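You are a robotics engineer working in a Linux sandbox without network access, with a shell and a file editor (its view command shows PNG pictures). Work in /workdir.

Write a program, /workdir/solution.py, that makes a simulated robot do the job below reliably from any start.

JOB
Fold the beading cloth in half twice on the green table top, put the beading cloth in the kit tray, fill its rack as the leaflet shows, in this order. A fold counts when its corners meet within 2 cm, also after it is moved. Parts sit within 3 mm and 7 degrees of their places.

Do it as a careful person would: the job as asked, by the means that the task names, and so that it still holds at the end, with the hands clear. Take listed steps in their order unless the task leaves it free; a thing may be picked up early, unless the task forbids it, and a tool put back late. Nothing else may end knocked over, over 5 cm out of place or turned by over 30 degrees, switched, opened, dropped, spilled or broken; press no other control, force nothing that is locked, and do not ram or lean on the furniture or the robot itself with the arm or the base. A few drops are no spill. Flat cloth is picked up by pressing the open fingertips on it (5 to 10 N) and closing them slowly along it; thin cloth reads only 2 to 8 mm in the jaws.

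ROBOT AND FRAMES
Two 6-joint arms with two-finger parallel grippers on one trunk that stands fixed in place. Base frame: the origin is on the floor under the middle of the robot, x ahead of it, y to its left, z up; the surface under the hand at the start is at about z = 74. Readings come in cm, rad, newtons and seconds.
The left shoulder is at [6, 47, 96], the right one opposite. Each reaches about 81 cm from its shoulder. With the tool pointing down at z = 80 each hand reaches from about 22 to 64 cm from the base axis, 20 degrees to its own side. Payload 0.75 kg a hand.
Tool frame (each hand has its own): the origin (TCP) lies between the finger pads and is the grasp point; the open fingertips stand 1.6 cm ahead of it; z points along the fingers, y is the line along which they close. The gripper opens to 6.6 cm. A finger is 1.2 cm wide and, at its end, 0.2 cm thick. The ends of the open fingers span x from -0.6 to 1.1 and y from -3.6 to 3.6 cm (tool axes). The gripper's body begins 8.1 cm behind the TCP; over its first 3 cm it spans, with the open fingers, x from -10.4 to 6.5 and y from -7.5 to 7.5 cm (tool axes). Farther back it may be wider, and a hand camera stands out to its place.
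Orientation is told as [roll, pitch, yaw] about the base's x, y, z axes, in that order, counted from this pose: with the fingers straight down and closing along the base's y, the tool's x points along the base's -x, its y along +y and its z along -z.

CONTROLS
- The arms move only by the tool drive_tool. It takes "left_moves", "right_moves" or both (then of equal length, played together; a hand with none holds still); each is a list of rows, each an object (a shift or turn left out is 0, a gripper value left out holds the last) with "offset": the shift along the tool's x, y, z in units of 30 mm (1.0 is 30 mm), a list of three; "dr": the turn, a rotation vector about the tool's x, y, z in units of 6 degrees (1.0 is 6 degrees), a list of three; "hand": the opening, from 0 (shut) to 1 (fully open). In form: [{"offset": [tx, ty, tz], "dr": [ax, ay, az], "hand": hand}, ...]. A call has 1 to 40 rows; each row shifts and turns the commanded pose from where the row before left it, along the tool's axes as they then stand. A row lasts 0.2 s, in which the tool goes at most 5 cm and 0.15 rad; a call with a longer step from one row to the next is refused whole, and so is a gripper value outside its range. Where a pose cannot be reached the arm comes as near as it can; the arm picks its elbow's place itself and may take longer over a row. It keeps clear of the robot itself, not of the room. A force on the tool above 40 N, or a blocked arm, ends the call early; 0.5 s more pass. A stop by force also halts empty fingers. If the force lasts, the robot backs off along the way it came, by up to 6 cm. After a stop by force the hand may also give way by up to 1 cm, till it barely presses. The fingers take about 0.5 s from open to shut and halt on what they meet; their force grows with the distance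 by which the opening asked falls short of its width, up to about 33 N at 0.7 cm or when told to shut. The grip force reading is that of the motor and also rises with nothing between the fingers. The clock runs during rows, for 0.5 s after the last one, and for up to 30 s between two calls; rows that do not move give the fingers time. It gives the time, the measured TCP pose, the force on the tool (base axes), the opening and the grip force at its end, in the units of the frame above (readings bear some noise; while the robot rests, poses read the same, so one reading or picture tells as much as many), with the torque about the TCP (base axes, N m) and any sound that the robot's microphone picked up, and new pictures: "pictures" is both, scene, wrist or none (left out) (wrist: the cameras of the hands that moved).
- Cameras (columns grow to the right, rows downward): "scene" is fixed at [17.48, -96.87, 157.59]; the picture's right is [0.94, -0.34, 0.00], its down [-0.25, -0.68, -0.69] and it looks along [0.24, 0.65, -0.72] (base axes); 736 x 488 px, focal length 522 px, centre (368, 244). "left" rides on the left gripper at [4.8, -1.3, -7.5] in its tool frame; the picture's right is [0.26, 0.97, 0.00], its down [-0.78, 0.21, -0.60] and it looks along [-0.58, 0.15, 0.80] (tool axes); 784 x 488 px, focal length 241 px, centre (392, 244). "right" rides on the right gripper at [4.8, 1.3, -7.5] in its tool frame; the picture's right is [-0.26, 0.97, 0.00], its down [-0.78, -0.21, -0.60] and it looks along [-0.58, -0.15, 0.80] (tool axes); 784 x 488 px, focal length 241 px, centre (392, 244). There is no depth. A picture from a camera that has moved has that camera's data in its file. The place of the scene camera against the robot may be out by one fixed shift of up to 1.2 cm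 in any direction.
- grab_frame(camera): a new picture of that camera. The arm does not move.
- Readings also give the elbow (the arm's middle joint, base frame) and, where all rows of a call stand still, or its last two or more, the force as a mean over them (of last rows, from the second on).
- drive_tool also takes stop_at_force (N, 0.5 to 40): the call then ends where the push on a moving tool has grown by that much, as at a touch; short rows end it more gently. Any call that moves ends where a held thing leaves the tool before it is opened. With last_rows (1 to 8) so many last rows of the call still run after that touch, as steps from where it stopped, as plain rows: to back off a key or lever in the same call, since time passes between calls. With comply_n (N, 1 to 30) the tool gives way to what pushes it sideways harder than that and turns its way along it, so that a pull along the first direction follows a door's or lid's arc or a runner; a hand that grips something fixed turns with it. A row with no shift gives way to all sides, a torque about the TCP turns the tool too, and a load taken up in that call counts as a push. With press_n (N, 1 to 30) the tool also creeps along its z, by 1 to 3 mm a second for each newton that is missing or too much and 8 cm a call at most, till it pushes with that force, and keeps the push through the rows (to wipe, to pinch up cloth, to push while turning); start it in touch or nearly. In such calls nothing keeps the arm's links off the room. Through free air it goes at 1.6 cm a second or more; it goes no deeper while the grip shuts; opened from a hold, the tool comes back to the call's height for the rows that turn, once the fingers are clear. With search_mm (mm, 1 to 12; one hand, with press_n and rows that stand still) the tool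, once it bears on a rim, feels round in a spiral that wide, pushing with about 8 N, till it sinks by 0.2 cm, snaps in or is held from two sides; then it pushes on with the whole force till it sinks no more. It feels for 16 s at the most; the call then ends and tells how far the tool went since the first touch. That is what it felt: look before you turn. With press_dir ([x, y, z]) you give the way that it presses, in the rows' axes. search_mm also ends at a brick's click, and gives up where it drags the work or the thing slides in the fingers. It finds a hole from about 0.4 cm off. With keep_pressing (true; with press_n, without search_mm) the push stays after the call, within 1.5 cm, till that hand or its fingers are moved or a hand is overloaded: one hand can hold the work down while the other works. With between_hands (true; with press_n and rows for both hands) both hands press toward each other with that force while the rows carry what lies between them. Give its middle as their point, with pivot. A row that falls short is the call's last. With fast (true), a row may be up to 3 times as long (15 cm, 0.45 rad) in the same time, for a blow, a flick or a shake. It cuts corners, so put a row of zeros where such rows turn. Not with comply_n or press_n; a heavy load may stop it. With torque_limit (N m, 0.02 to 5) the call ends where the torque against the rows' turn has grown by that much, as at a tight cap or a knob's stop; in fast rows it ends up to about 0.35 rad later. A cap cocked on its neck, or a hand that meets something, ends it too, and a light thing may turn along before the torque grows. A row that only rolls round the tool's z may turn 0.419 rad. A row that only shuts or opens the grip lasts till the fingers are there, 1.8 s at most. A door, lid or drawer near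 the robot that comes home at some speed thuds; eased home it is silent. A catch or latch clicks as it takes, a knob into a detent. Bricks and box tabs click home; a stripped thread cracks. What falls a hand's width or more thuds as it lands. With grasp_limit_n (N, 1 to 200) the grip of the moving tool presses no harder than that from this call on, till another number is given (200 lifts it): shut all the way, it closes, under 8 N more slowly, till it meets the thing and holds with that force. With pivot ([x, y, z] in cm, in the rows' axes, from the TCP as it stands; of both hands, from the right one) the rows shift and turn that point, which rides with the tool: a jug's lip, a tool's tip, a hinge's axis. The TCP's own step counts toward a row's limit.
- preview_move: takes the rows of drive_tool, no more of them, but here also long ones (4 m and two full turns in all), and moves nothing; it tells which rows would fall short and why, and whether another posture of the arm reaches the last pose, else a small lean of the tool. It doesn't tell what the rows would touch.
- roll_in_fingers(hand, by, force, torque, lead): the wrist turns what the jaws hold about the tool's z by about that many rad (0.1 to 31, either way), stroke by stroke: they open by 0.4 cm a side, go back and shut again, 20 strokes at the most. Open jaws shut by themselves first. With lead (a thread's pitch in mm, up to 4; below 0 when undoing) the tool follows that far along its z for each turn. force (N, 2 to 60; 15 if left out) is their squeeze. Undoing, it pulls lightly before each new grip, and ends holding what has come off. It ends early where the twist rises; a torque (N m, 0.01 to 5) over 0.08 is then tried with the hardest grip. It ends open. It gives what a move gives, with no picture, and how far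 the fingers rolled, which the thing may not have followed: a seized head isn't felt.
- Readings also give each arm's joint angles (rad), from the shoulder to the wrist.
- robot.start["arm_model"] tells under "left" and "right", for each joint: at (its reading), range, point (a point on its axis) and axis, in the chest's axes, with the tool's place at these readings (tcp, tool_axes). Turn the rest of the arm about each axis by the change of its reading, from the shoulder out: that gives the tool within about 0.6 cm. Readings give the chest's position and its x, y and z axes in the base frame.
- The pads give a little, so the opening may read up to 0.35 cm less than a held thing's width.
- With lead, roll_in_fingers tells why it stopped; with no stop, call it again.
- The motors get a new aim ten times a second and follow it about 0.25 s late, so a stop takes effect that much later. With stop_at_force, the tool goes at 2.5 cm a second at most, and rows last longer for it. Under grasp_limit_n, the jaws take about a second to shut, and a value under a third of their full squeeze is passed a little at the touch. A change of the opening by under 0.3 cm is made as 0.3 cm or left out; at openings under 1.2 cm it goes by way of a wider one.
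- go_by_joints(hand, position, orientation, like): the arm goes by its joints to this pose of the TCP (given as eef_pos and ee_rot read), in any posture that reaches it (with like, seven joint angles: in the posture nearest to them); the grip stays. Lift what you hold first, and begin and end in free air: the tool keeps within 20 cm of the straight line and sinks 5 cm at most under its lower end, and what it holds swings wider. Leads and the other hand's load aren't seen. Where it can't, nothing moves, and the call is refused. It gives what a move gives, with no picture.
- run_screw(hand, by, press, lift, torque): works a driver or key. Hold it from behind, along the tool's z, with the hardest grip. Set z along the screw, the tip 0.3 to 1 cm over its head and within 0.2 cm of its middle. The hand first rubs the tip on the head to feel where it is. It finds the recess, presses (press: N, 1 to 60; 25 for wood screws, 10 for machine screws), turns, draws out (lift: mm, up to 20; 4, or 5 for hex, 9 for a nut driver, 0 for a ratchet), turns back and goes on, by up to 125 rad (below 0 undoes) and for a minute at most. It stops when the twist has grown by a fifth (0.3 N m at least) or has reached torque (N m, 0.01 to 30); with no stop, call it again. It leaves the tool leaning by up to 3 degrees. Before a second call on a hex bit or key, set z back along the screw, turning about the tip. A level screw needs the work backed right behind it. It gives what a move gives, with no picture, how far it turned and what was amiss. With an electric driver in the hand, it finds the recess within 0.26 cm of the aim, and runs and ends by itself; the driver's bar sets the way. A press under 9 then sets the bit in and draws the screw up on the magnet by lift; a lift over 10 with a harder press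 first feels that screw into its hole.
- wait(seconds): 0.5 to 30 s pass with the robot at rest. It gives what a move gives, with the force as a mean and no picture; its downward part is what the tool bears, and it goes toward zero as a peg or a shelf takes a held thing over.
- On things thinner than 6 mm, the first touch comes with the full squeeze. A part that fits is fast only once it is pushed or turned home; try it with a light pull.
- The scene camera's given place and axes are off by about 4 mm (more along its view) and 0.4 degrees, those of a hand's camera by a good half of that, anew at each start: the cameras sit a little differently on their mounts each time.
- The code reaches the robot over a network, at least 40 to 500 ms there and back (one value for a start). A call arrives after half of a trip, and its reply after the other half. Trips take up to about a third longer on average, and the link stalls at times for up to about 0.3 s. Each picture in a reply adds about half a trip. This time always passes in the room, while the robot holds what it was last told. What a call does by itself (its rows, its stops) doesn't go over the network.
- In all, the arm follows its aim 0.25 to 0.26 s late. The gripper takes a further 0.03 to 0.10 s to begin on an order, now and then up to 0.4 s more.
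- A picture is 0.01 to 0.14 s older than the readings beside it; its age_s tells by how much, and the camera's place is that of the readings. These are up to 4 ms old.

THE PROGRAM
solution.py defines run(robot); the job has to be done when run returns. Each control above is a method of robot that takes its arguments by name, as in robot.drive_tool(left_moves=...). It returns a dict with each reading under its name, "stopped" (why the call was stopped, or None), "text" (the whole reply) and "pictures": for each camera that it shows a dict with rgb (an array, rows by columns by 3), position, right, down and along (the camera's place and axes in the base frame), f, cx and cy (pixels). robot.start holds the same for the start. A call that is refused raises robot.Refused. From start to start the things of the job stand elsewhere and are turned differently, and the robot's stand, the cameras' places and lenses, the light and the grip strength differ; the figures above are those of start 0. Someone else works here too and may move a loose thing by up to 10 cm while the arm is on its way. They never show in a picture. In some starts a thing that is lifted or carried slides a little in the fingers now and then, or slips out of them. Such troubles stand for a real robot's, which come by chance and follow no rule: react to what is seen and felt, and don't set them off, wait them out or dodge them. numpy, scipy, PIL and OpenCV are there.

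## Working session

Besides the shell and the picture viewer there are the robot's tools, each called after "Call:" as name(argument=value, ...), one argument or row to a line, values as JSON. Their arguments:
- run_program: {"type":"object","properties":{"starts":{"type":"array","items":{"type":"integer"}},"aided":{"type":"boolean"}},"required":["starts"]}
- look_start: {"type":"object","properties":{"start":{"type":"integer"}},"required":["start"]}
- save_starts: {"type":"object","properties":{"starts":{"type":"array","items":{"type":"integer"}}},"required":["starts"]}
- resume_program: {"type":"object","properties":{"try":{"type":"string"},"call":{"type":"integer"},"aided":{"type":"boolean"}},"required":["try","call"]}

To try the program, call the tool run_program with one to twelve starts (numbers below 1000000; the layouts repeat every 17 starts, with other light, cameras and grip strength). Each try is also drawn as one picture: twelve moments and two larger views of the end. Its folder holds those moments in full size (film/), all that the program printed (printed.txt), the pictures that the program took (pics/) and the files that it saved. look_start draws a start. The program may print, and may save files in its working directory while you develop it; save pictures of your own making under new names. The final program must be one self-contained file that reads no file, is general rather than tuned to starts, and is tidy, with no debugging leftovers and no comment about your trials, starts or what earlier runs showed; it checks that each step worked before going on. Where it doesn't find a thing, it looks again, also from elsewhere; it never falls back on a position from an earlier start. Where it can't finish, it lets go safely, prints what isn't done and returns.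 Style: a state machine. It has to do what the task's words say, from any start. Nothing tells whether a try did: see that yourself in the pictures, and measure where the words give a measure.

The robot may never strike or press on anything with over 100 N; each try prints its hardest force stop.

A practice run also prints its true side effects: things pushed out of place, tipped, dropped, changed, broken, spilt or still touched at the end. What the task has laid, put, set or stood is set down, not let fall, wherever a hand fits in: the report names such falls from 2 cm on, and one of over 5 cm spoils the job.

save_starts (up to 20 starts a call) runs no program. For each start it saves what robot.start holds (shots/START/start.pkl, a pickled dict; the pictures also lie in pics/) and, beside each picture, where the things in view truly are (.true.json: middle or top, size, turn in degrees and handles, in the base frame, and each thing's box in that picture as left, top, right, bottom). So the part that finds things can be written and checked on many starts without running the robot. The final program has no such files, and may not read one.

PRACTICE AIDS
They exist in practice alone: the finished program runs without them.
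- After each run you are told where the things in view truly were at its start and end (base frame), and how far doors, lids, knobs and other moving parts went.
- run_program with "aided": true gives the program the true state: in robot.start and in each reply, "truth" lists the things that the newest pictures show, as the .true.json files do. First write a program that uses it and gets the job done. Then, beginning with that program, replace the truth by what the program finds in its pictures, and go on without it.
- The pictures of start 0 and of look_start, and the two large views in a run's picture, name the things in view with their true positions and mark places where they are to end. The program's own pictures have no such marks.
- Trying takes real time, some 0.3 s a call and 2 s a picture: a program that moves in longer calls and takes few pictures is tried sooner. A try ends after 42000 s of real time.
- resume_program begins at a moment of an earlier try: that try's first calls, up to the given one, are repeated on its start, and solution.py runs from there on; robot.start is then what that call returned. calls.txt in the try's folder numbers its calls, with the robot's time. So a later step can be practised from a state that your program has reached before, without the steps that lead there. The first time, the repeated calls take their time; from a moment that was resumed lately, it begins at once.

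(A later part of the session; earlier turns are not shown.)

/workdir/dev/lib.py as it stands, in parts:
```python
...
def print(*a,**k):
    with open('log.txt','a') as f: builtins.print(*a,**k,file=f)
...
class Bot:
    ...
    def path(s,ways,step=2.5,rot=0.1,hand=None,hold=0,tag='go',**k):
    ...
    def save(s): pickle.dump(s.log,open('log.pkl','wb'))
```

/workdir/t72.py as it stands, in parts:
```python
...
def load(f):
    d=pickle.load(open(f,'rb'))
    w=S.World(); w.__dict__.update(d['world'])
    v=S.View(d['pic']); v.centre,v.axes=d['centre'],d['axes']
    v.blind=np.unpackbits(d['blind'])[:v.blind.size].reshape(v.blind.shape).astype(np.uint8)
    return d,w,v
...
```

View /workdir/v/ends064.png

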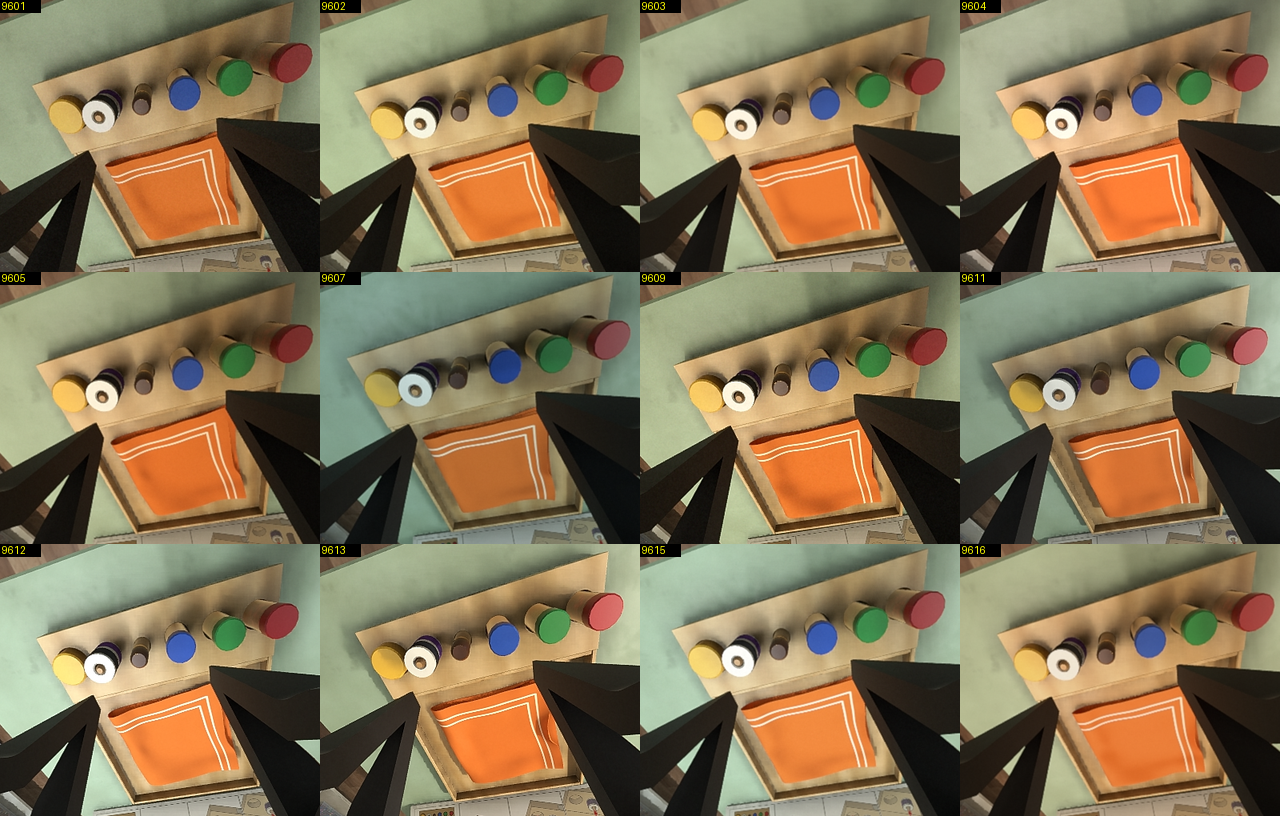

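```bash
cd /workdir; cmp solution.py final_064.py && echo same; cat t76.py; grep -n "RACK_X\|^SEATS\|SEATS *=" -A3 solution.py | head -80; ls -d *064* */*064* 2>/dev/null | head -30
```

```text
same
from PIL import Image, ImageDraw
import glob, numpy as np, final_064 as S
D={9601:([[40.1,-18.4,74.8],[40.6,-18.8,74.9],[40.7,-19.4,75.1],[40.5,-18.8,74.6]],(46.0,-25.5,0),[33.4,-15.5,33.4,-19.5,33.5,-23.4,33.5,-27.0,33.5,-30.7,33.5,-30.8,33.5,-35.1]),
9602:([[40.0,-23.2,74.8],[40.6,-23.4,74.9],[40.5,-24.2,75.1],[40.5,-23.6,74.6]],(46.0,-30.7,0),[33.4,-20.8,33.4,-24.7,33.4,-28.6,33.4,-32.3,33.5,-36.0,33.5,-35.9,33.6,-40.3]),
9603:([[40.8,-27.8,74.8],[41.0,-28.1,74.9],[41.0,-28.4,75.1],[41.0,-28.2,74.6]],(45.9,-35.4,-1),[33.5,-25.3,33.5,-29.2,33.5,-33.1,33.4,-36.8,33.4,-40.5,33.3,-40.5,33.2,-44.8]),
9604:([[35.5,-22.9,74.8],[35.8,-23.3,74.9],[36.3,-23.6,75.1],[36.0,-23.5,74.6]],(41.1,-30.5,0),[28.6,-20.5,28.6,-24.5,28.6,-28.3,28.6,-32.0,28.6,-35.8,28.7,-35.8,28.6,-40.1]),
9605:([[39.6,-28.1,74.8],[40.1,-28.6,74.9],[39.9,-29.4,75.0],[40.1,-28.4,74.6]],(45.9,-35.7,0),[33.2,-25.8,33.4,-29.7,33.4,-33.6,33.3,-37.3,33.4,-41.0,33.3,-41.0,33.3,-45.3]),
9607:([[35.5,-23.0,74.8],[36.1,-23.1,74.9],[36.3,-23.6,75.2],[36.2,-23.7,74.6]],(41.1,-30.4,0),[28.7,-20.4,28.7,-24.3,28.6,-28.1,28.5,-31.9,28.6,-35.6,28.5,-35.6,28.4,-39.8]),
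9609:([[41.6,-27.8,74.8],[41.4,-28.2,74.9],[41.4,-28.2,75.1],[41.9,-28.4,74.6]],(46.0,-35.5,0),[33.5,-25.5,33.4,-29.4,33.6,-33.4,33.5,-37.0,33.5,-40.8,33.4,-40.8,33.4,-45.1]),
9611:([[46.3,-22.7,74.8],[46.5,-22.8,74.9],[46.4,-23.3,75.1],[46.6,-23.4,74.6]],(51.0,-30.5,0),[38.6,-20.5,38.5,-24.4,38.6,-28.3,38.6,-32.1,38.6,-35.8,38.5,-35.7,38.6,-40.1]),
9612:([[40.3,-28.0,74.8],[40.4,-28.5,75.0],[40.2,-29.5,75.0],[40.7,-28.2,74.6]],(46.0,-35.5,0),[33.5,-25.5,33.4,-29.4,33.5,-33.4,33.5,-37.1,33.5,-40.8,33.5,-40.8,33.6,-45.1]),
9613:([[40.2,-27.5,74.8],[40.8,-27.7,74.9],[40.8,-28.5,75.3],[40.6,-28.1,74.6]],(46.0,-35.5,0),[33.5,-25.6,33.5,-29.3,33.5,-33.2,33.4,-37.0,33.4,-40.7,33.4,-40.7,33.4,-45.0]),
9615:([[45.1,-18.8,74.8],[45.5,-18.7,74.9],[45.5,-19.1,75.1],[45.5,-19.4,74.6]],(51.0,-25.5,0),[38.5,-15.6,38.5,-19.5,38.5,-23.4,38.5,-27.1,38.5,-30.8,38.5,-30.8,38.5,-35.1]),
9616:([[46.0,-27.9,74.8],[46.2,-28.0,74.9],[46.1,-28.4,75.1],[46.5,-28.5,74.6]],(51.0,-35.5,0),[38.5,-25.5,38.5,-29.4,38.5,-33.2,38.6,-36.9,38.5,-40.6,38.5,-40.7,38.4,-45.0])}
M=Image.new('RGB',(4*320,3*272))
for k,(s,(c,t,p)) in enumerate(D.items()):
    c=np.array(c); p=np.reshape(p,(7,2))
    due=np.array([S.from_frame((t[0],t[1],np.radians(t[2])),[S.RACK_X,v[0],0.0])[:2] for v in S.SEATS.values()])
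    print(s,'corners %.2f cm'%np.linalg.norm(c[:,None]-c,axis=2).max(),'parts %.1f mm'%(10*np.linalg.norm(p-due,axis=1).max()))
    im=Image.open(sorted(glob.glob(f'runs/064_start{s}/pics/*_right.png'))[-1]).convert('RGB').crop((200,20,600,360)).resize((320,272),Image.LANCZOS)
    d=ImageDraw.Draw(im); d.rectangle((0,0,40,12),fill=(0,0,0)); d.text((2,0),str(s),fill=(255,255,0))
    M.paste(im,((k%4)*320,(k//4)*272))
M.save('v/ends064.png')
55:RACK_X, PIN_Y, PIN_Z = 3.53, -5.23, RACK_Z + 4.6
56-HOLES = {"red tube": (9.91, 1.25), "green tube": (6.02, 1.25), "blue tube": (2.135, 1.25),
57-         "needle case": (-1.555, 0.84), "wax": (-9.49, 1.79)}  # y and radius
58-
--
60:SEATS = {**{name: (HOLES[name][0], RACK_Z - 1.85, RACK_Z) for name in list(HOLES)[:4]},
61-         "purple bobbin": (PIN_Y, RACK_Z - 0.1, PIN_Z), "black bobbin": (PIN_Y, RACK_Z + 2.1, PIN_Z),
62-         "wax": (HOLES["wax"][0], RACK_Z - 1.85, RACK_Z)}
63-
--
471:        return Part(name, from_frame(self.tray, [RACK_X, *SEATS[name][:2]]))
472-
473-    def on_rack(self):
474-        """All that stands up from the rack."""
475:        pin = Part("pin", from_frame(self.tray, [RACK_X, PIN_Y, RACK_Z]))
476-        return [pin] + [self.seat(name) for name in self.filled] if self.tray_found else []
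477-
478-    def edges(self, view):
--
496:                    points, tangents = circle(np.array([RACK_X, y, RACK_Z]), radius)
497-                    out.append(("hole", points, -tangents))
498-        return out
499-
--
604:            template[np.hypot(local[..., 0] - RACK_X, local[..., 1] - y) < radius] = -3.0
605-        wood = [(view.is_wood() & (view.rgb[..., 0] > 0.8 * view.level)) * 1.0 - view.is_table() for view in views]
606-        for yaw in self.table[2] + np.radians(np.arange(-24, 25, 2)):
607-            grid = from_frame((*self.table[:2], yaw), level_grid((-40, -68), (40, 68), cell, RIM_Z))
--
1692:        return self.placing("right", from_frame(tray, [RACK_X + aside, SEATS[name][0], z]), tray[2] + np.pi / 2)
1693-
1694-    def miss(self):
1695-        """How far the foot of the right hand's part is from its place."""
--
1748:        return self.travel("right", from_frame(tray, [RACK_X + 0.5, 0.0, 90.0]), attitude(tray[2]), JAW)
1749-
1750-    def view_of_seat(self, name):
1751-        """The right hand's close view of one place in the rack."""
final_064.py
runs/064_start9601
runs/064_start9602
runs/064_start9603
runs/064_start9604
runs/064_start9605
runs/064_start9607
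runs/064_start9609
runs/064_start9611
runs/064_start9612
runs/064_start9613
runs/064_start9615
runs/064_start9616
v/ends064.png
```

```bash
cd /workdir; sed -n 35,70p solution.py; sed -n 478,498p solution.py; ls runs/064_start9601 runs/064_start9601/film; cat runs/064_start9601/printed.txt; f=$(ls shots/*/*scene*.true.json shots/*/pics/*scene*.true.json 2>/dev/null | head -1); echo $f; python3 -c "
import json,sys
d=json.load(open('$f'))
for t in (d if isinstance(d,list) else d.get('things',d)): print(t)
"
```

```text
                         [[-0.189, 0.012, 1.559], [-2.084, 0.532, -3.722]]])
FINGER_HULLS = (np.array([[0.76, 0.06, 1.75], [-0.19, 0.0, 1.58], [1.9, 2.5, -3.9], [-2.55, 0.6, -5.7],
                          [-2.0, 0.9, -6.0], [1.9, 0.6, -4.5], [-1.9, 2.4, -3.9]]),
                np.array([[2.3, 2.9, -4.2], [2.4, 1.9, -4.25], [2.95, 2.2, -5.07], [2.86, 2.5, -5.3],
                          [2.6, 2.65, -5.7], [2.1, 2.65, -7.0], [-2.0, 0.9, -6.0], [-2.0, 0.9, -9.0],
                          [-2.0, 2.9, -4.2]]))

# The undersides of the gripper's rail, camera and housing.
BODY_HULLS = tuple(np.array([[x, y, z] for x in xs for y in (-half, half)])
                   for xs, half, z in (((-3.5, 3.5), 7.5, -8.0), ((3.5, 6.5), 3.5, -7.0), ((-10.4, -3.5), 2.5, -10.0)))

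# --------------------------------------------------------------- the things

TABLE_Z = 74.0
TABLE_HALF = np.array([30.0, 60.0])

# The tray's frame starts at the middle of the rack's outer edge, x into the tray.
TRAY_LENGTH, TRAY_HALF, RACK_DEPTH = 32.0, 12.0, 8.0
RACK_Z, RIM_Z, TRAY_FLOOR_Z = TABLE_Z + 2.5, TABLE_Z + 2.1, TABLE_Z + 0.5
WELL, WELL_HALF = np.array([20.0, 0.0]), 11.3  # where the cloth goes
RACK_X, PIN_Y, PIN_Z = 3.53, -5.23, RACK_Z + 4.6
HOLES = {"red tube": (9.91, 1.25), "green tube": (6.02, 1.25), "blue tube": (2.135, 1.25),
         "needle case": (-1.555, 0.84), "wax": (-9.49, 1.79)}  # y and radius

# Each part's place (y, height of its foot, height of the way in), in the order of the leaflet's steps.
SEATS = {**{name: (HOLES[name][0], RACK_Z - 1.85, RACK_Z) for name in list(HOLES)[:4]},
         "purple bobbin": (PIN_Y, RACK_Z - 0.1, PIN_Z), "black bobbin": (PIN_Y, RACK_Z + 2.1, PIN_Z),
         "wax": (HOLES["wax"][0], RACK_Z - 1.85, RACK_Z)}

# Each part's height and its sections (from, to, radius, look).
SHAPES = {**{f"{colour} tube": (6.4, ((0.23, 5.23, 1.1, f"{colour} beads"), (5.23, 6.3, 1.22, colour)))
             for colour in ("red", "green", "blue")},
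          "needle case": (6.5, ((0.28, 6.3, 0.775, "brown"),)),
          **{f"{colour} bobbin": (2.2, ((0.26, 1.8, 1.37, colour), (1.8, 2.18, 1.35, "white")))
             for colour in ("purple", "black")},
          "wax": (3.4, ((0.15, 3.23, 1.73, "yellow"),)),
    def edges(self, view):
        """Known edges as (kind, points, tangents) in their own frames, outside to the left."""
        (x, y), z = TABLE_HALF, TABLE_Z - 0.1
        eye = into_frame(self.table, view.centre)
        out = [("table", *segment((-x, y, z), (x, y, z), 50)), ("table", *segment((x, -y, z), (-x, -y, z), 50)),
               ("seam", *segment((x, y, z), (x, -y, z), 80))]
        if eye[0] > -x:
            out.append(("table", *segment((-x, -y, z), (-x, y, z), 120)))
        if self.tray_found:
            eye, w = into_frame(self.tray, view.centre), TRAY_HALF
            near = RACK_Z if eye[0] > 0 else TABLE_Z
            out.append(("tray", *segment((0, -w, near), (0, w, near), 30)))
            for s in (1, -1):
                if s * eye[1] < w:
                    for a, b, top in ((0, RACK_DEPTH, RACK_Z), (RACK_DEPTH + 1, TRAY_LENGTH, RIM_Z)):
                        out.append(("tray", *segment(*[(a, s * w, top), (b, s * w, top)][::s], int(b - a))))
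            for name, (y, radius) in HOLES.items():
                if name not in self.filled:
                    points, tangents = circle(np.array([RACK_X, y, RACK_Z]), radius)
                    out.append(("hole", points, -tangents))
        return out
runs/064_start9601:
calls.txt
film
film.png
pics
printed.txt
solution.py

runs/064_start9601/film:
00_0s.png
01_21s.png
02_46s.png
03_71s.png
04_96s.png
05_122s.png
06_165s.png
07_208s.png
08_264s.png
09_329s.png
10_410s.png
11_503s.png
The job is done.
shots/0/pics/000_scene.true.json
{'name': 'beading cloth', 'centre': [44.0, -3.5, 74.1], 'corners': [[58.0, 14.2, 74.1], [25.8, 11.6, 74.1], [28.9, -20.6, 74.1], [61.1, -18.0, 74.1]], 'top_z': 74.3, 'own_corners': [[25.8, 11.6, 74.1], [28.9, -20.6, 74.1], [61.1, -18.0, 74.1], [58.0, 14.2, 74.1]], 'lies_open': 1.0, 'box': [254, 147, 428, 262]}
{'name': 'green table top', 'top': [54.5, -2.0, 74.0], 'size': [119.0, 59.0], 'yaw': -90.0}
{'name': 'kit tray', 'top': [50.0, -35.5, 74.5], 'size': [22.6, 22.6], 'yaw': -90.0}
{'name': 'sample tube', 'centre': [43.9, 29.5, 77.2], 'size': [2.5, 2.4, 6.4], 'yaw': -24.0, 'tilt': 0, 'foot_top_z': [74.0, 80.4], 'box': [298, 105, 308, 128]}
{'name': 'sample tube', 'centre': [60.3, 28.6, 77.2], 'size': [2.5, 2.4, 6.4], 'yaw': 61.0, 'tilt': 0, 'foot_top_z': [74.0, 80.4], 'box': [355, 96, 364, 120]}
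{'name': 'sample tube', 'centre': [33.1, 22.4, 77.2], 'size': [2.5, 2.4, 6.4], 'yaw': 148.0, 'tilt': 0, 'foot_top_z': [74.0, 80.4], 'box': [265, 126, 277, 150]}
{'name': 'needle case', 'centre': [43.4, 19.3, 77.2], 'size': [1.6, 1.5, 6.5], 'yaw': -96.0, 'tilt': 0, 'foot_top_z': [74.0, 80.5], 'box': [308, 125, 315, 148]}
{'name': 'thread bobbin', 'centre': [27.0, 18.9, 75.1], 'size': [2.7, 2.7, 2.2], 'yaw': 99.0, 'tilt': 0, 'foot_top_z': [74.0, 76.2], 'box': [246, 150, 258, 163]}
{'name': 'thread bobbin', 'centre': [48.9, 23.3, 75.1], 'size': [2.7, 2.7, 2.2], 'yaw': 152.0, 'tilt': 0, 'foot_top_z': [74.0, 76.2], 'box': [322, 126, 333, 138]}
{'name': 'beeswax cake', 'centre': [55.8, 21.7, 75.7], 'size': [3.5, 3.3, 3.4], 'yaw': -166.0, 'tilt': 0, 'foot_top_z': [74.0, 77.4], 'box': [346, 120, 359, 137]}
{'name': 'kit tray', 'centre': [46.0, -35.5, 77.5], 'size': [24.0, 32.0, 7.1], 'yaw': -90.0, 'tilt': 0, 'foot_top_z': [74.0, 81.1], 'box': [305, 228, 496, 364]}
```

```bash
cd /workdir; for s in 9601 9602 9603 9604 9605 9607 9609 9611 9612 9613 9615 9616; do echo "$s calls $(wc -l < runs/064_start$s/calls.txt) pics $(ls runs/064_start$s/pics/*.png | wc -l) :: $(tr '\n' '|' < runs/064_start$s/printed.txt | cut -c1-200)"; done; head -5 runs/064_start9605/calls.txt; ls runs/064_start9605/pics | head -20
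```

```text
9601 calls 246 pics 138 :: The job is done.|
9602 calls 233 pics 131 :: The job is done.|
9603 calls 238 pics 130 :: The job is done.|
9604 calls 241 pics 137 :: The job is done.|
9605 calls 264 pics 152 :: The job is done.|
9607 calls 259 pics 148 :: The job is done.|
9609 calls 246 pics 138 :: The job is done.|
9611 calls 236 pics 132 :: The job is done.|
9612 calls 261 pics 144 :: The job is done.|
9613 calls 229 pics 125 :: The job is done.|
9615 calls 238 pics 134 :: The job is done.|
9616 calls 263 pics 147 :: The job is done.|
1 0.8 s drive_tool
2 4.2 s drive_tool
3 8.7 s drive_tool
4 11.4 s drive_tool
5 13.0 s drive_tool
000_left.json
000_left.png
000_right.json
000_right.png
000_scene.json
000_scene.png
001_left.json
001_left.png
001_right.json
001_right.png
001_scene.json
001_scene.png
002_left.json
002_left.png
002_right.json
002_right.png
003_left.json
003_left.png
003_right.json
003_right.png
```

```bash
cd /workdir; sed -i 's/\[S.RACK_X,v\[0\],0.0\]/[S.RACK_X-S.TRAY_LENGTH\/2,v[0],0.0]/' t76.py; python3 t76.py; cat runs/064_start9605/pics/003_right.json; echo; cat > t77.py <<'E'
import glob, json, sys, os
for s in sys.argv[1:]:
    print('==',s)
    rows=[]
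    for f in sorted(glob.glob(f'runs/064_start{s}/pics/*.json')):
        if 'true' in f: continue
        d=json.load(open(f)); n=os.path.basename(f)[:-5]
        if 'scene' in n: rows.append(n); continue
        p=d.get('position'); rows.append('%s(%.0f,%.0f,%.0f)'%(n.replace('_left','L').replace('_right','R'),*p))
    print(' '.join(rows))
E
python3 t77.py 9613 9605 9607 9612 9616
```

```text
9601 corners 1.20 cm parts 1.6 mm
9602 corners 1.16 cm parts 1.4 mm
9603 corners 0.70 cm parts 1.5 mm
9604 corners 1.10 cm parts 1.1 mm
9605 corners 1.35 cm parts 2.3 mm
9607 corners 1.08 cm parts 2.5 mm
9609 corners 0.73 cm parts 1.7 mm
9611 corners 0.79 cm parts 1.3 mm
9612 corners 1.52 cm parts 1.5 mm
9613 corners 1.27 cm parts 1.8 mm
9615 corners 0.76 cm parts 1.1 mm
9616 corners 0.81 cm parts 1.7 mm
{"position": [42.71, -22.52, 95.23], "right": [-0.9812, 0.1874, -0.0465], "down": [0.1302, 0.82, 0.5574], "along": [0.1426, 0.541, -0.8289], "f": 241.4, "cx": 392.0, "cy": 244.0, "age_s": 0.094}
== 9613
000L(41,35,109) 000R(30,-5,110) 000_scene 001L(41,35,109) 001R(30,-5,110) 001_scene 002L(28,20,104) 002R(23,-25,104) 003L(40,15,95) 003R(45,-22,95) 010L(39,15,83) 010R(46,-23,83) 018L(29,5,99) 018R(29,-14,100) 029R(33,-15,95) 030R(32,-7,91) 037R(31,-4,101) 044R(31,0,101) 061R(44,-36,100) 062L(26,29,105) 062R(26,-28,103) 065L(31,49,92) 066L(31,49,92) 067L(31,49,88) 071L(31,3,90) 078L(31,3,92) 080L(27,27,104) 080R(31,-3,91) 081R(31,-3,92) 083R(31,-4,91) 084R(31,-3,88) 087R(34,-30,96) 089R(32,-30,90) 090R(32,-30,90) 096R(32,-30,93) 098L(23,32,92) 098R(26,-27,103) 100L(23,32,92) 101L(23,32,87) 104L(31,3,90) 110L(30,4,92) 113L(27,27,103) 113R(31,-3,91) 114R(30,-4,91) 115R(31,-4,92) 116R(30,-4,87) 119R(34,-34,96) 120R(32,-34,90) 121R(32,-34,90) 126R(32,-34,93) 128L(34,24,92) 128R(26,-28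,103) 129L(34,24,92) 131L(34,24,92) 132L(35,23,87) 135L(31,3,90) 140L(31,3,91) 142L(27,27,103) 142R(31,-3,91) 143R(30,-3,91) 144R(31,-3,88) 148R(34,-38,96) 149R(32,-38,90) 155R(31,-38,93) 157L(40,36,92) 157R(26,-28,103) 158L(40,36,92) 159L(40,35,87) 163L(31,3,90) 168L(31,3,92) 171L(27,27,104) 171R(31,-3,91) 172R(31,-4,91) 173R(31,-4,92) 174R(31,-4,88) 176R(34,-42,96) 177R(32,-42,90) 179R(32,-42,90) 183R(31,-42,93) 185L(40,42,92) 185R(26,-28,103) 186L(40,43,92) 188L(40,43,92) 189L(40,43,84) 192L(31,3,87) 198L(30,4,92) 200L(27,27,103) 200R(30,-3,91) 201R(31,-3,92) 202R(31,-3,84) 204R(34,-45,92) 205R(32,-45,91) 212R(31,-45,93) 214L(28,32,92) 214R(26,-28,103) 215L(28,32,92) 217L(28,32,92) 218L(27,32,84) 221L(31,3,87) 226L(31,4,92) 228L(27,27,103) 228R(31,-3,91) 230R(31,-3,91) 231R(31,-3,84) 233R(34,-45,92) 234R(32,-45,91) 239R(32,-45,93) 242L(33,36,92) 242R(26,-28,103) 244L(33,36,92) 245L(34,36,92) 246L(33,36,92) 247L(33,35,86) 250L(31,3,88) 256L(30,4,92) 258L(27,27,103) 258R(31,-3,91) 259R(30,-3,91) 260R(31,-3,92) 261R(31,-3,86) 263R(34,-49,95) 264R(32,-50,88) 265R(32,-50,88) 271R(31,-50,93) 272R(29,-35,98)
== 9605
000L(32,20,110) 000R(27,-14,112) 000_scene 001L(32,20,110) 001R(27,-14,112) 001_scene 002L(28,20,103) 002R(23,-25,103) 003L(41,15,95) 003R(43,-23,95) 011L(40,15,83) 011R(44,-22,83) 019L(29,5,100) 019R(30,-14,99) 030R(33,-14,95) 031R(32,-6,90) 038R(31,-3,100) 045R(31,1,100) 062R(44,-35,100) 063L(25,29,104) 063R(27,-28,103) 066L(39,30,93) 067L(39,31,91) 068L(39,30,91) 070L(39,30,87) 074L(31,3,89) 080L(31,4,91) 083L(26,28,103) 083R(31,-3,91) 084R(30,-2,91) 086R(31,-2,91) 087R(31,-2,87) 089R(34,-29,96) 091R(32,-29,91) 092R(32,-29,90) 093R(32,-30,91) 094R(32,-29,90) 100R(32,-30,93) 102L(56,28,91) 102R(26,-28,103) 104L(56,29,91) 105L(55,28,91) 106L(56,28,88) 108L(56,28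,92) 109L(56,28,92) 111L(55,29,87) 113L(55,29,92) 114L(55,28,91) 115L(56,28,87) 119L(31,3,90) 123L(31,3,92) 126L(26,27,103) 126R(31,-3,91) 127R(30,-3,91) 128R(31,-3,91) 129R(31,-3,87) 133R(34,-33,96) 134R(32,-34,90) 139R(32,-34,93) 141L(29,25,91) 141R(27,-28,102) 142L(29,25,92) 143L(29,25,91) 145L(29,24,87) 148L(31,3,90) 152L(31,3,92) 155L(26,27,103) 155R(31,-3,91) 156R(30,-2,91) 157R(30,-3,91) 158R(31,-3,87) 162R(34,-38,96) 163R(32,-37,91) 164R(32,-37,90) 169R(32,-38,93) 171L(39,20,91) 171R(27,-28,102) 172L(39,20,91) 173L(39,20,87) 176L(31,3,90) 181L(31,4,91) 183L(26,27,103) 183R(31,-3,91) 184R(30,-2,91) 185R(31,-3,91) 186R(31,-3,87) 190R(35,-41,96) 191R(32,-41,90) 192R(32,-42,90) 193R(32,-42,90) 198R(32,-42,93) 200L(24,22,92) 200R(27,-28,102) 201L(24,22,91) 202L(24,22,91) 203L(23,22,83) 205L(24,22,91) 207L(24,22,91) 209L(24,22,91) 211L(30,17,91) 212L(31,17,91) 213L(30,17,91) 214L(30,17,84) 217L(31,3,86) 223L(30,3,91) 225L(26,27,103) 225R(31,-3,91) 226R(30,-2,91) 227R(30,-3,91) 228R(30,-3,84) 230R(34,-45,93) 232R(32,-45,92) 233R(32,-45,92) 234R(32,-45,92) 240R(32,-45,93) 242L(44,24,91) 242R(26,-28,103) 244L(45,25,91) 245L(44,25,91) 246L(44,24,83) 249L(30,3,86) 254L(30,3,92) 256L(26,28,103) 256R(30,-3,91) 258R(30,-3,91) 259R(30,-3,91) 260R(30,-3,84) 262R(30,-3,91) 263R(30,-3,84) 265R(34,-45,93) 266R(32,-45,92) 267R(32,-45,92) 273R(32,-46,93) 275L(51,22,91) 275R(27,-28,103) 276L(51,24,91) 277L(51,22,92) 278L(51,22,86) 282L(31,3,88) 288L(30,3,91) 290L(26,27,103) 290R(31,-3,91) 291R(30,-3,91) 292R(30,-3,91) 293R(31,-3,86) 296R(34,-49,94) 297R(33,-49,88) 298R(32,-49,89) 300R(32,-49,88) 301R(32,-49,89) 307R(32,-49,93) 308R(29,-34,97)
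== 9607
000L(35,39,109) 000R(30,-4,103) 000_scene 001L(35,39,109) 001R(30,-4,103) 001_scene 002L(28,20,104) 002R(23,-26,103) 003L(37,21,95) 003R(38,-18,95) 011L(36,21,83) 011R(38,-18,83) 019L(30,9,99) 019R(29,-10,99) 030R(33,-15,95) 031R(32,-6,91) 038R(31,-4,100) 045R(31,3,100) 061R(39,-31,100) 063L(26,29,105) 063R(26,-28,103) 065L(29,28,92) 067L(28,28,92) 068L(29,28,92) 069L(28,28,87) 073L(31,3,90) 078L(31,4,92) 080L(27,27,103) 080R(31,-3,91) 082R(31,-3,91) 083R(31,-4,91) 084R(32,-3,87) 088R(29,-25,96) 089R(28,-25,90) 090R(27,-25,90) 091R(27,-25,90) 096R(27,-25,93) 099L(47,31,92) 099R(26,-28,103) 100L(48,31,92) 101L(48,31,91) 102L(48,31,87) 106L(31,3,90) 112L(30,4,92) 114L(27,27,104) 114R(31,-4,91) 116R(30,-3,91) 117R(31,-4,91) 118R(31,-4,87) 120R(31,-3,90) 121R(31,-3,92) 123R(31,-4,87) 125R(29,-29,96) 126R(27,-29,90) 127R(27,-29,90) 128R(27,-29,90) 133R(27,-29,92) 135L(28,40,92) 135R(26,-28,103) 137L(27,40,92) 138L(27,40,87) 141L(30,3,90) 147L(30,3,92) 149L(27,27,104) 149R(31,-4,91) 150R(31,-3,91) 152R(31,-4,91) 153R(31,-3,87) 156R(29,-33,95) 157R(27,-33,90) 158R(27,-33,90) 159R(27,-32,90) 161R(27,-33,90) 166R(27,-33,93) 168L(32,35,92) 168R(26,-28,103) 170L(32,36,91) 171L(32,36,92) 172L(32,35,87) 175L(31,3,90) 181L(31,4,92) 183L(27,27,104) 183R(31,-3,91) 184R(30,-3,91) 185R(31,-4,91) 186R(31,-3,87) 190R(30,-37,96) 191R(27,-36,90) 192R(27,-37,90) 198R(27,-37,93) 200L(33,30,92) 200R(26,-28,103) 201L(33,30,92) 202L(33,30,92) 203L(33,30,84) 206L(30,3,86) 212L(30,4,92) 214L(26,27,104) 214R(31,-3,91) 215R(30,-3,91) 216R(31,-3,91) 217R(31,-3,84) 221R(29,-40,93) 222R(27,-40,91) 223R(27,-40,91) 224R(27,-40,91) 225R(27,-40,91) 233R(27,-40,93) 235L(40,40,91) 235R(26,-28,103) 236L(41,41,92) 237L(40,40,92) 238L(40,40,84) 241L(31,4,86) 247L(30,4,92) 249L(26,27,104) 249R(31,-3,91) 250R(31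,-3,91) 251R(31,-3,91) 252R(31,-3,84) 254R(31,-3,92) 255R(31,-3,91) 257R(31,-4,83) 259R(29,-40,92) 260R(27,-41,91) 261R(27,-40,91) 262R(27,-40,91) 263R(27,-41,91) 269R(27,-41,93) 271L(33,52,91) 271R(26,-29,103) 272L(32,53,92) 273L(33,53,92) 274L(33,53,85) 277L(30,3,88) 283L(30,4,92) 285L(27,27,104) 285R(31,-4,91) 286R(30,-3,91) 287R(31,-4,91) 288R(31,-3,86) 291R(29,-44,94) 292R(27,-44,88) 293R(27,-45,88) 294R(27,-45,88) 295R(27,-44,88) 302R(27,-45,93) 303R(24,-30,97)
== 9612
000L(31,20,113) 000R(30,-3,109) 000_scene 001L(31,20,113) 001R(30,-3,109) 001_scene 002L(28,20,104) 002R(24,-26,103) 003L(43,18,95) 003R(45,-20,95) 010L(43,19,83) 010R(47,-19,83) 018L(29,5,100) 018R(29,-14,99) 029R(33,-14,95) 030R(32,-6,91) 037R(31,-3,100) 045R(31,1,101) 062R(44,-35,100) 063L(25,29,105) 063R(27,-28,103) 064L(37,30,106) 067L(37,49,92) 068L(36,49,92) 070L(36,49,87) 073L(30,3,89) 080L(31,4,92) 082L(26,28,103) 082R(31,-3,91) 083R(30,-3,91) 085R(30,-3,91) 086R(31,-3,87) 088R(31,-3,92) 089R(30,-3,88) 093R(34,-30,96) 094R(32,-30,90) 096R(32,-30,90) 102R(32,-31,93) 104L(33,24,92) 104R(26,-28,103) 105L(34,24,92) 107L(33,23,87) 110L(30,3,90) 116L(30,4,92) 118L(26,27,103) 118R(31,-3,91) 120R(30,-3,91) 121R(30,-3,92) 122R(30,-3,88) 125R(34,-34,96) 127R(33,-34,90) 128R(32,-34,90) 134R(32,-34,93) 136L(27,38,92) 136R(26,-28,103) 137L(28,38,92) 138L(28,38,87) 142L(30,4,90) 147L(30,4,91) 150L(26,27,103) 150R(31,-3,91) 151R(30,-3,91) 152R(30,-3,91) 153R(30,-3,88) 157R(35,-37,96) 158R(32,-38,91) 163R(32,-38,93) 165L(38,30,91) 165R(26,-28,103) 166L(38,31,92) 167L(38,31,92) 168L(38,31,87) 171L(31,3,90) 177L(30,4,92) 179L(26,27,103) 179R(31,-3,91) 180R(30,-3,92) 182R(30,-3,91) 183R(31,-3,88) 186R(34,-41,96) 187R(32,-41,91) 188R(32,-41,91) 189R(32,-41,90) 190R(32,-41,90) 195R(32,-42,93) 197L(50,25,91) 197R(26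,-28,103) 198L(51,26,92) 199L(51,26,91) 200L(51,26,84) 203L(51,26,92) 205L(51,26,92) 207L(47,30,92) 208L(47,31,92) 209L(47,30,91) 210L(48,30,84) 213L(31,3,87) 219L(30,3,92) 221L(26,27,103) 221R(31,-3,92) 222R(30,-3,91) 223R(30,-3,91) 224R(30,-3,84) 228R(34,-45,92) 229R(32,-45,92) 230R(32,-45,92) 231R(32,-45,92) 232R(32,-45,92) 238R(32,-45,93) 240L(41,20,92) 240R(26,-28,102) 241L(41,20,92) 242L(41,20,84) 245L(30,3,86) 251L(30,4,91) 253L(26,28,103) 253R(31,-3,91) 254R(30,-3,91) 255R(30,-3,91) 256R(30,-3,84) 259R(34,-45,93) 260R(32,-45,92) 262R(32,-45,92) 267R(32,-45,93) 269L(25,27,91) 269R(26,-28,103) 270L(25,27,92) 271L(25,27,86) 274L(25,26,95) 278L(25,29,105) 280L(26,27,92) 281L(25,27,92) 282L(25,27,85) 285L(30,3,88) 290L(30,4,92) 293L(26,27,103) 293R(31,-3,92) 294R(30,-3,91) 295R(30,-3,92) 296R(30,-3,86) 299R(34,-49,94) 300R(32,-49,89) 306R(32,-49,93) 307R(29,-34,97)
== 9616
000L(30,22,109) 000R(24,-4,112) 000_scene 001L(30,22,109) 001R(24,-4,112) 001_scene 002L(29,20,104) 002R(23,-25,104) 003L(47,18,95) 003R(48,-21,95) 010L(47,19,83) 010R(49,-20,83) 015L(29,14,107) 015R(30,-15,107) 022L(28,15,106) 022R(29,-14,107) 029L(27,15,106) 029R(28,-14,107) 030L(42,19,94) 030R(45,-19,96) 038L(43,19,83) 038R(46,-19,83) 046L(34,5,98) 046R(35,-14,99) 057R(39,-15,95) 058R(38,-6,91) 065R(36,-5,102) 071R(37,-1,103) 086R(50,-36,100) 088L(26,29,105) 088R(27,-28,103) 090L(53,32,92) 092L(54,33,92) 093L(54,32,92) 094L(54,32,87) 097L(33,3,90) 103L(32,4,91) 106L(26,28,103) 106R(33,-4,91) 107R(32,-3,92) 108R(33,-3,92) 109R(33,-3,88) 113R(39,-30,95) 114R(37,-30,90) 115R(37,-30,90) 116R(37,-31,90) 118R(37,-30,90) 122R(37,-31,93) 124L(42,26,91) 124R(27,-28,103) 126L(43,28,92) 127L(43,27,92) 128L(43,27,87) 131L(33,4,89) 137L(32,4,91) 139L(26,28,103) 139R(33,-4,92) 141R(32,-3,92) 142R(33,-4,91) 143R(33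,-3,88) 146R(39,-34,96) 147R(37,-34,90) 149R(37,-34,90) 153R(36,-35,92) 155L(37,41,92) 155R(27,-28,103) 157L(37,41,92) 158L(37,41,87) 161L(32,3,89) 167L(32,4,91) 169L(26,28,103) 169R(33,-4,92) 170R(32,-3,91) 171R(33,-4,92) 172R(33,-3,88) 176R(39,-38,95) 177R(37,-38,90) 178R(37,-38,90) 182R(36,-38,92) 185L(38,29,92) 185R(27,-28,103) 186L(38,29,92) 187L(38,29,87) 190L(33,4,90) 196L(32,4,91) 198L(26,27,103) 198R(33,-3,92) 199R(33,-3,91) 200R(33,-4,92) 201R(33,-3,88) 205R(39,-42,95) 206R(37,-42,90) 207R(37,-42,90) 208R(37,-42,90) 209R(37,-42,90) 213R(36,-42,92) 216L(32,36,92) 216R(27,-28,103) 217L(32,36,92) 218L(32,36,92) 219L(32,36,84) 222L(32,3,86) 228L(32,4,91) 230L(26,28,103) 230R(33,-4,92) 231R(32,-3,91) 232R(32,-3,92) 233R(33,-3,85) 236R(39,-45,92) 238R(37,-45,91) 239R(37,-45,91) 244R(36,-45,93) 246L(59,42,91) 246R(27,-28,103) 247L(59,43,91) 249L(59,43,92) 250L(59,43,84) 254L(33,3,86) 259L(32,4,91) 261L(26,27,103) 261R(33,-3,92) 263R(32,-3,91) 264R(33,-3,92) 265R(33,-3,85) 268R(39,-45,92) 269R(37,-45,91) 270R(37,-45,91) 271R(37,-45,91) 272R(37,-45,91) 278R(36,-46,93) 280L(34,27,92) 280R(27,-28,103) 281L(34,27,92) 282L(34,27,92) 283L(34,27,86) 286L(32,3,88) 292L(32,4,91) 294L(26,27,103) 294R(33,-3,92) 295R(32,-3,91) 296R(33,-4,92) 297R(33,-3,87) 300R(39,-49,94) 301R(37,-50,88) 302R(37,-50,88) 307R(36,-50,92) 308R(34,-35,97)
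```

```bash
cd /workdir; cat > t78.py <<'E'
from PIL import Image, ImageDraw
import sys
def sheet(items,out,cols=4,w=392,h=244):
    M=Image.new('RGB',(cols*w,((len(items)+cols-1)//cols)*h))
    for k,(s,n) in enumerate(items):
        nm=n[:3]+('_left' if n[3]=='L' else '_right')
        im=Image.open(f'runs/064_start{s}/pics/{nm}.png').convert('RGB').resize((w,h),Image.LANCZOS)
        d=ImageDraw.Draw(im); d.rectangle((0,0,70,12),fill=(0,0,0)); d.text((2,0),f'{s} {n}',fill=(255,255,0))
        M.paste(im,((k%cols)*w,(k//cols)*h))
    M.save(out)
sheet([(9616,n) for n in '003L 003R 010L 010R 015L 015R 022L 022R 029L 029R 030L 030R 038L 038R 046L 046R'.split()],'v/e64a.png')
sheet([(9612,n) for n in '199L 200L 203L 207L 270L 271L 274L 280L'.split()]+[(9605,n) for n in '106L 108L 111L 115L 202L 203L 205L 211L'.split()],'v/e64b.png')
E
python3 t78.py; sed -n 1,50p runs/064_start9616/calls.txt | tr '\n' ';'
```

```text
1 0.8 s drive_tool;2 4.6 s drive_tool;3 8.9 s drive_tool;4 11.6 s drive_tool;5 13.2 s drive_tool;6 14.9 s drive_tool;7 16.7 s drive_tool;8 20.0 s drive_tool;9 24.2 s drive_tool;10 25.9 s drive_tool;11 29.7 s drive_tool;12 32.6 s drive_tool;13 34.5 s drive_tool;14 36.9 s drive_tool;15 40.2 s drive_tool;16 42.1 s drive_tool;17 44.9 s drive_tool;18 46.8 s drive_tool;19 48.9 s drive_tool;20 51.9 s drive_tool;21 53.8 s drive_tool;22 57.9 s drive_tool;23 60.5 s drive_tool;24 62.4 s drive_tool;25 64.0 s drive_tool;26 65.7 s drive_tool;27 67.5 s drive_tool;28 70.8 s drive_tool;29 76.6 s drive_tool;30 81.0 s drive_tool;31 83.7 s drive_tool;32 85.6 s drive_tool;33 87.9 s drive_tool;34 90.5 s drive_tool;35 91.8 s drive_tool;36 93.5 s drive_tool;37 95.2 s drive_tool;38 96.6 s drive_tool;39 98.5 s drive_tool;40 102.6 s drive_tool;41 105.8 s drive_tool;42 108.1 s drive_tool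;43 110.1 s drive_tool;44 111.4 s drive_tool;45 112.4 s drive_tool;46 115.1 s drive_tool;47 117.0 s drive_tool;48 120.6 s drive_tool;49 122.5 s drive_tool;50 124.3 s drive_tool;
```

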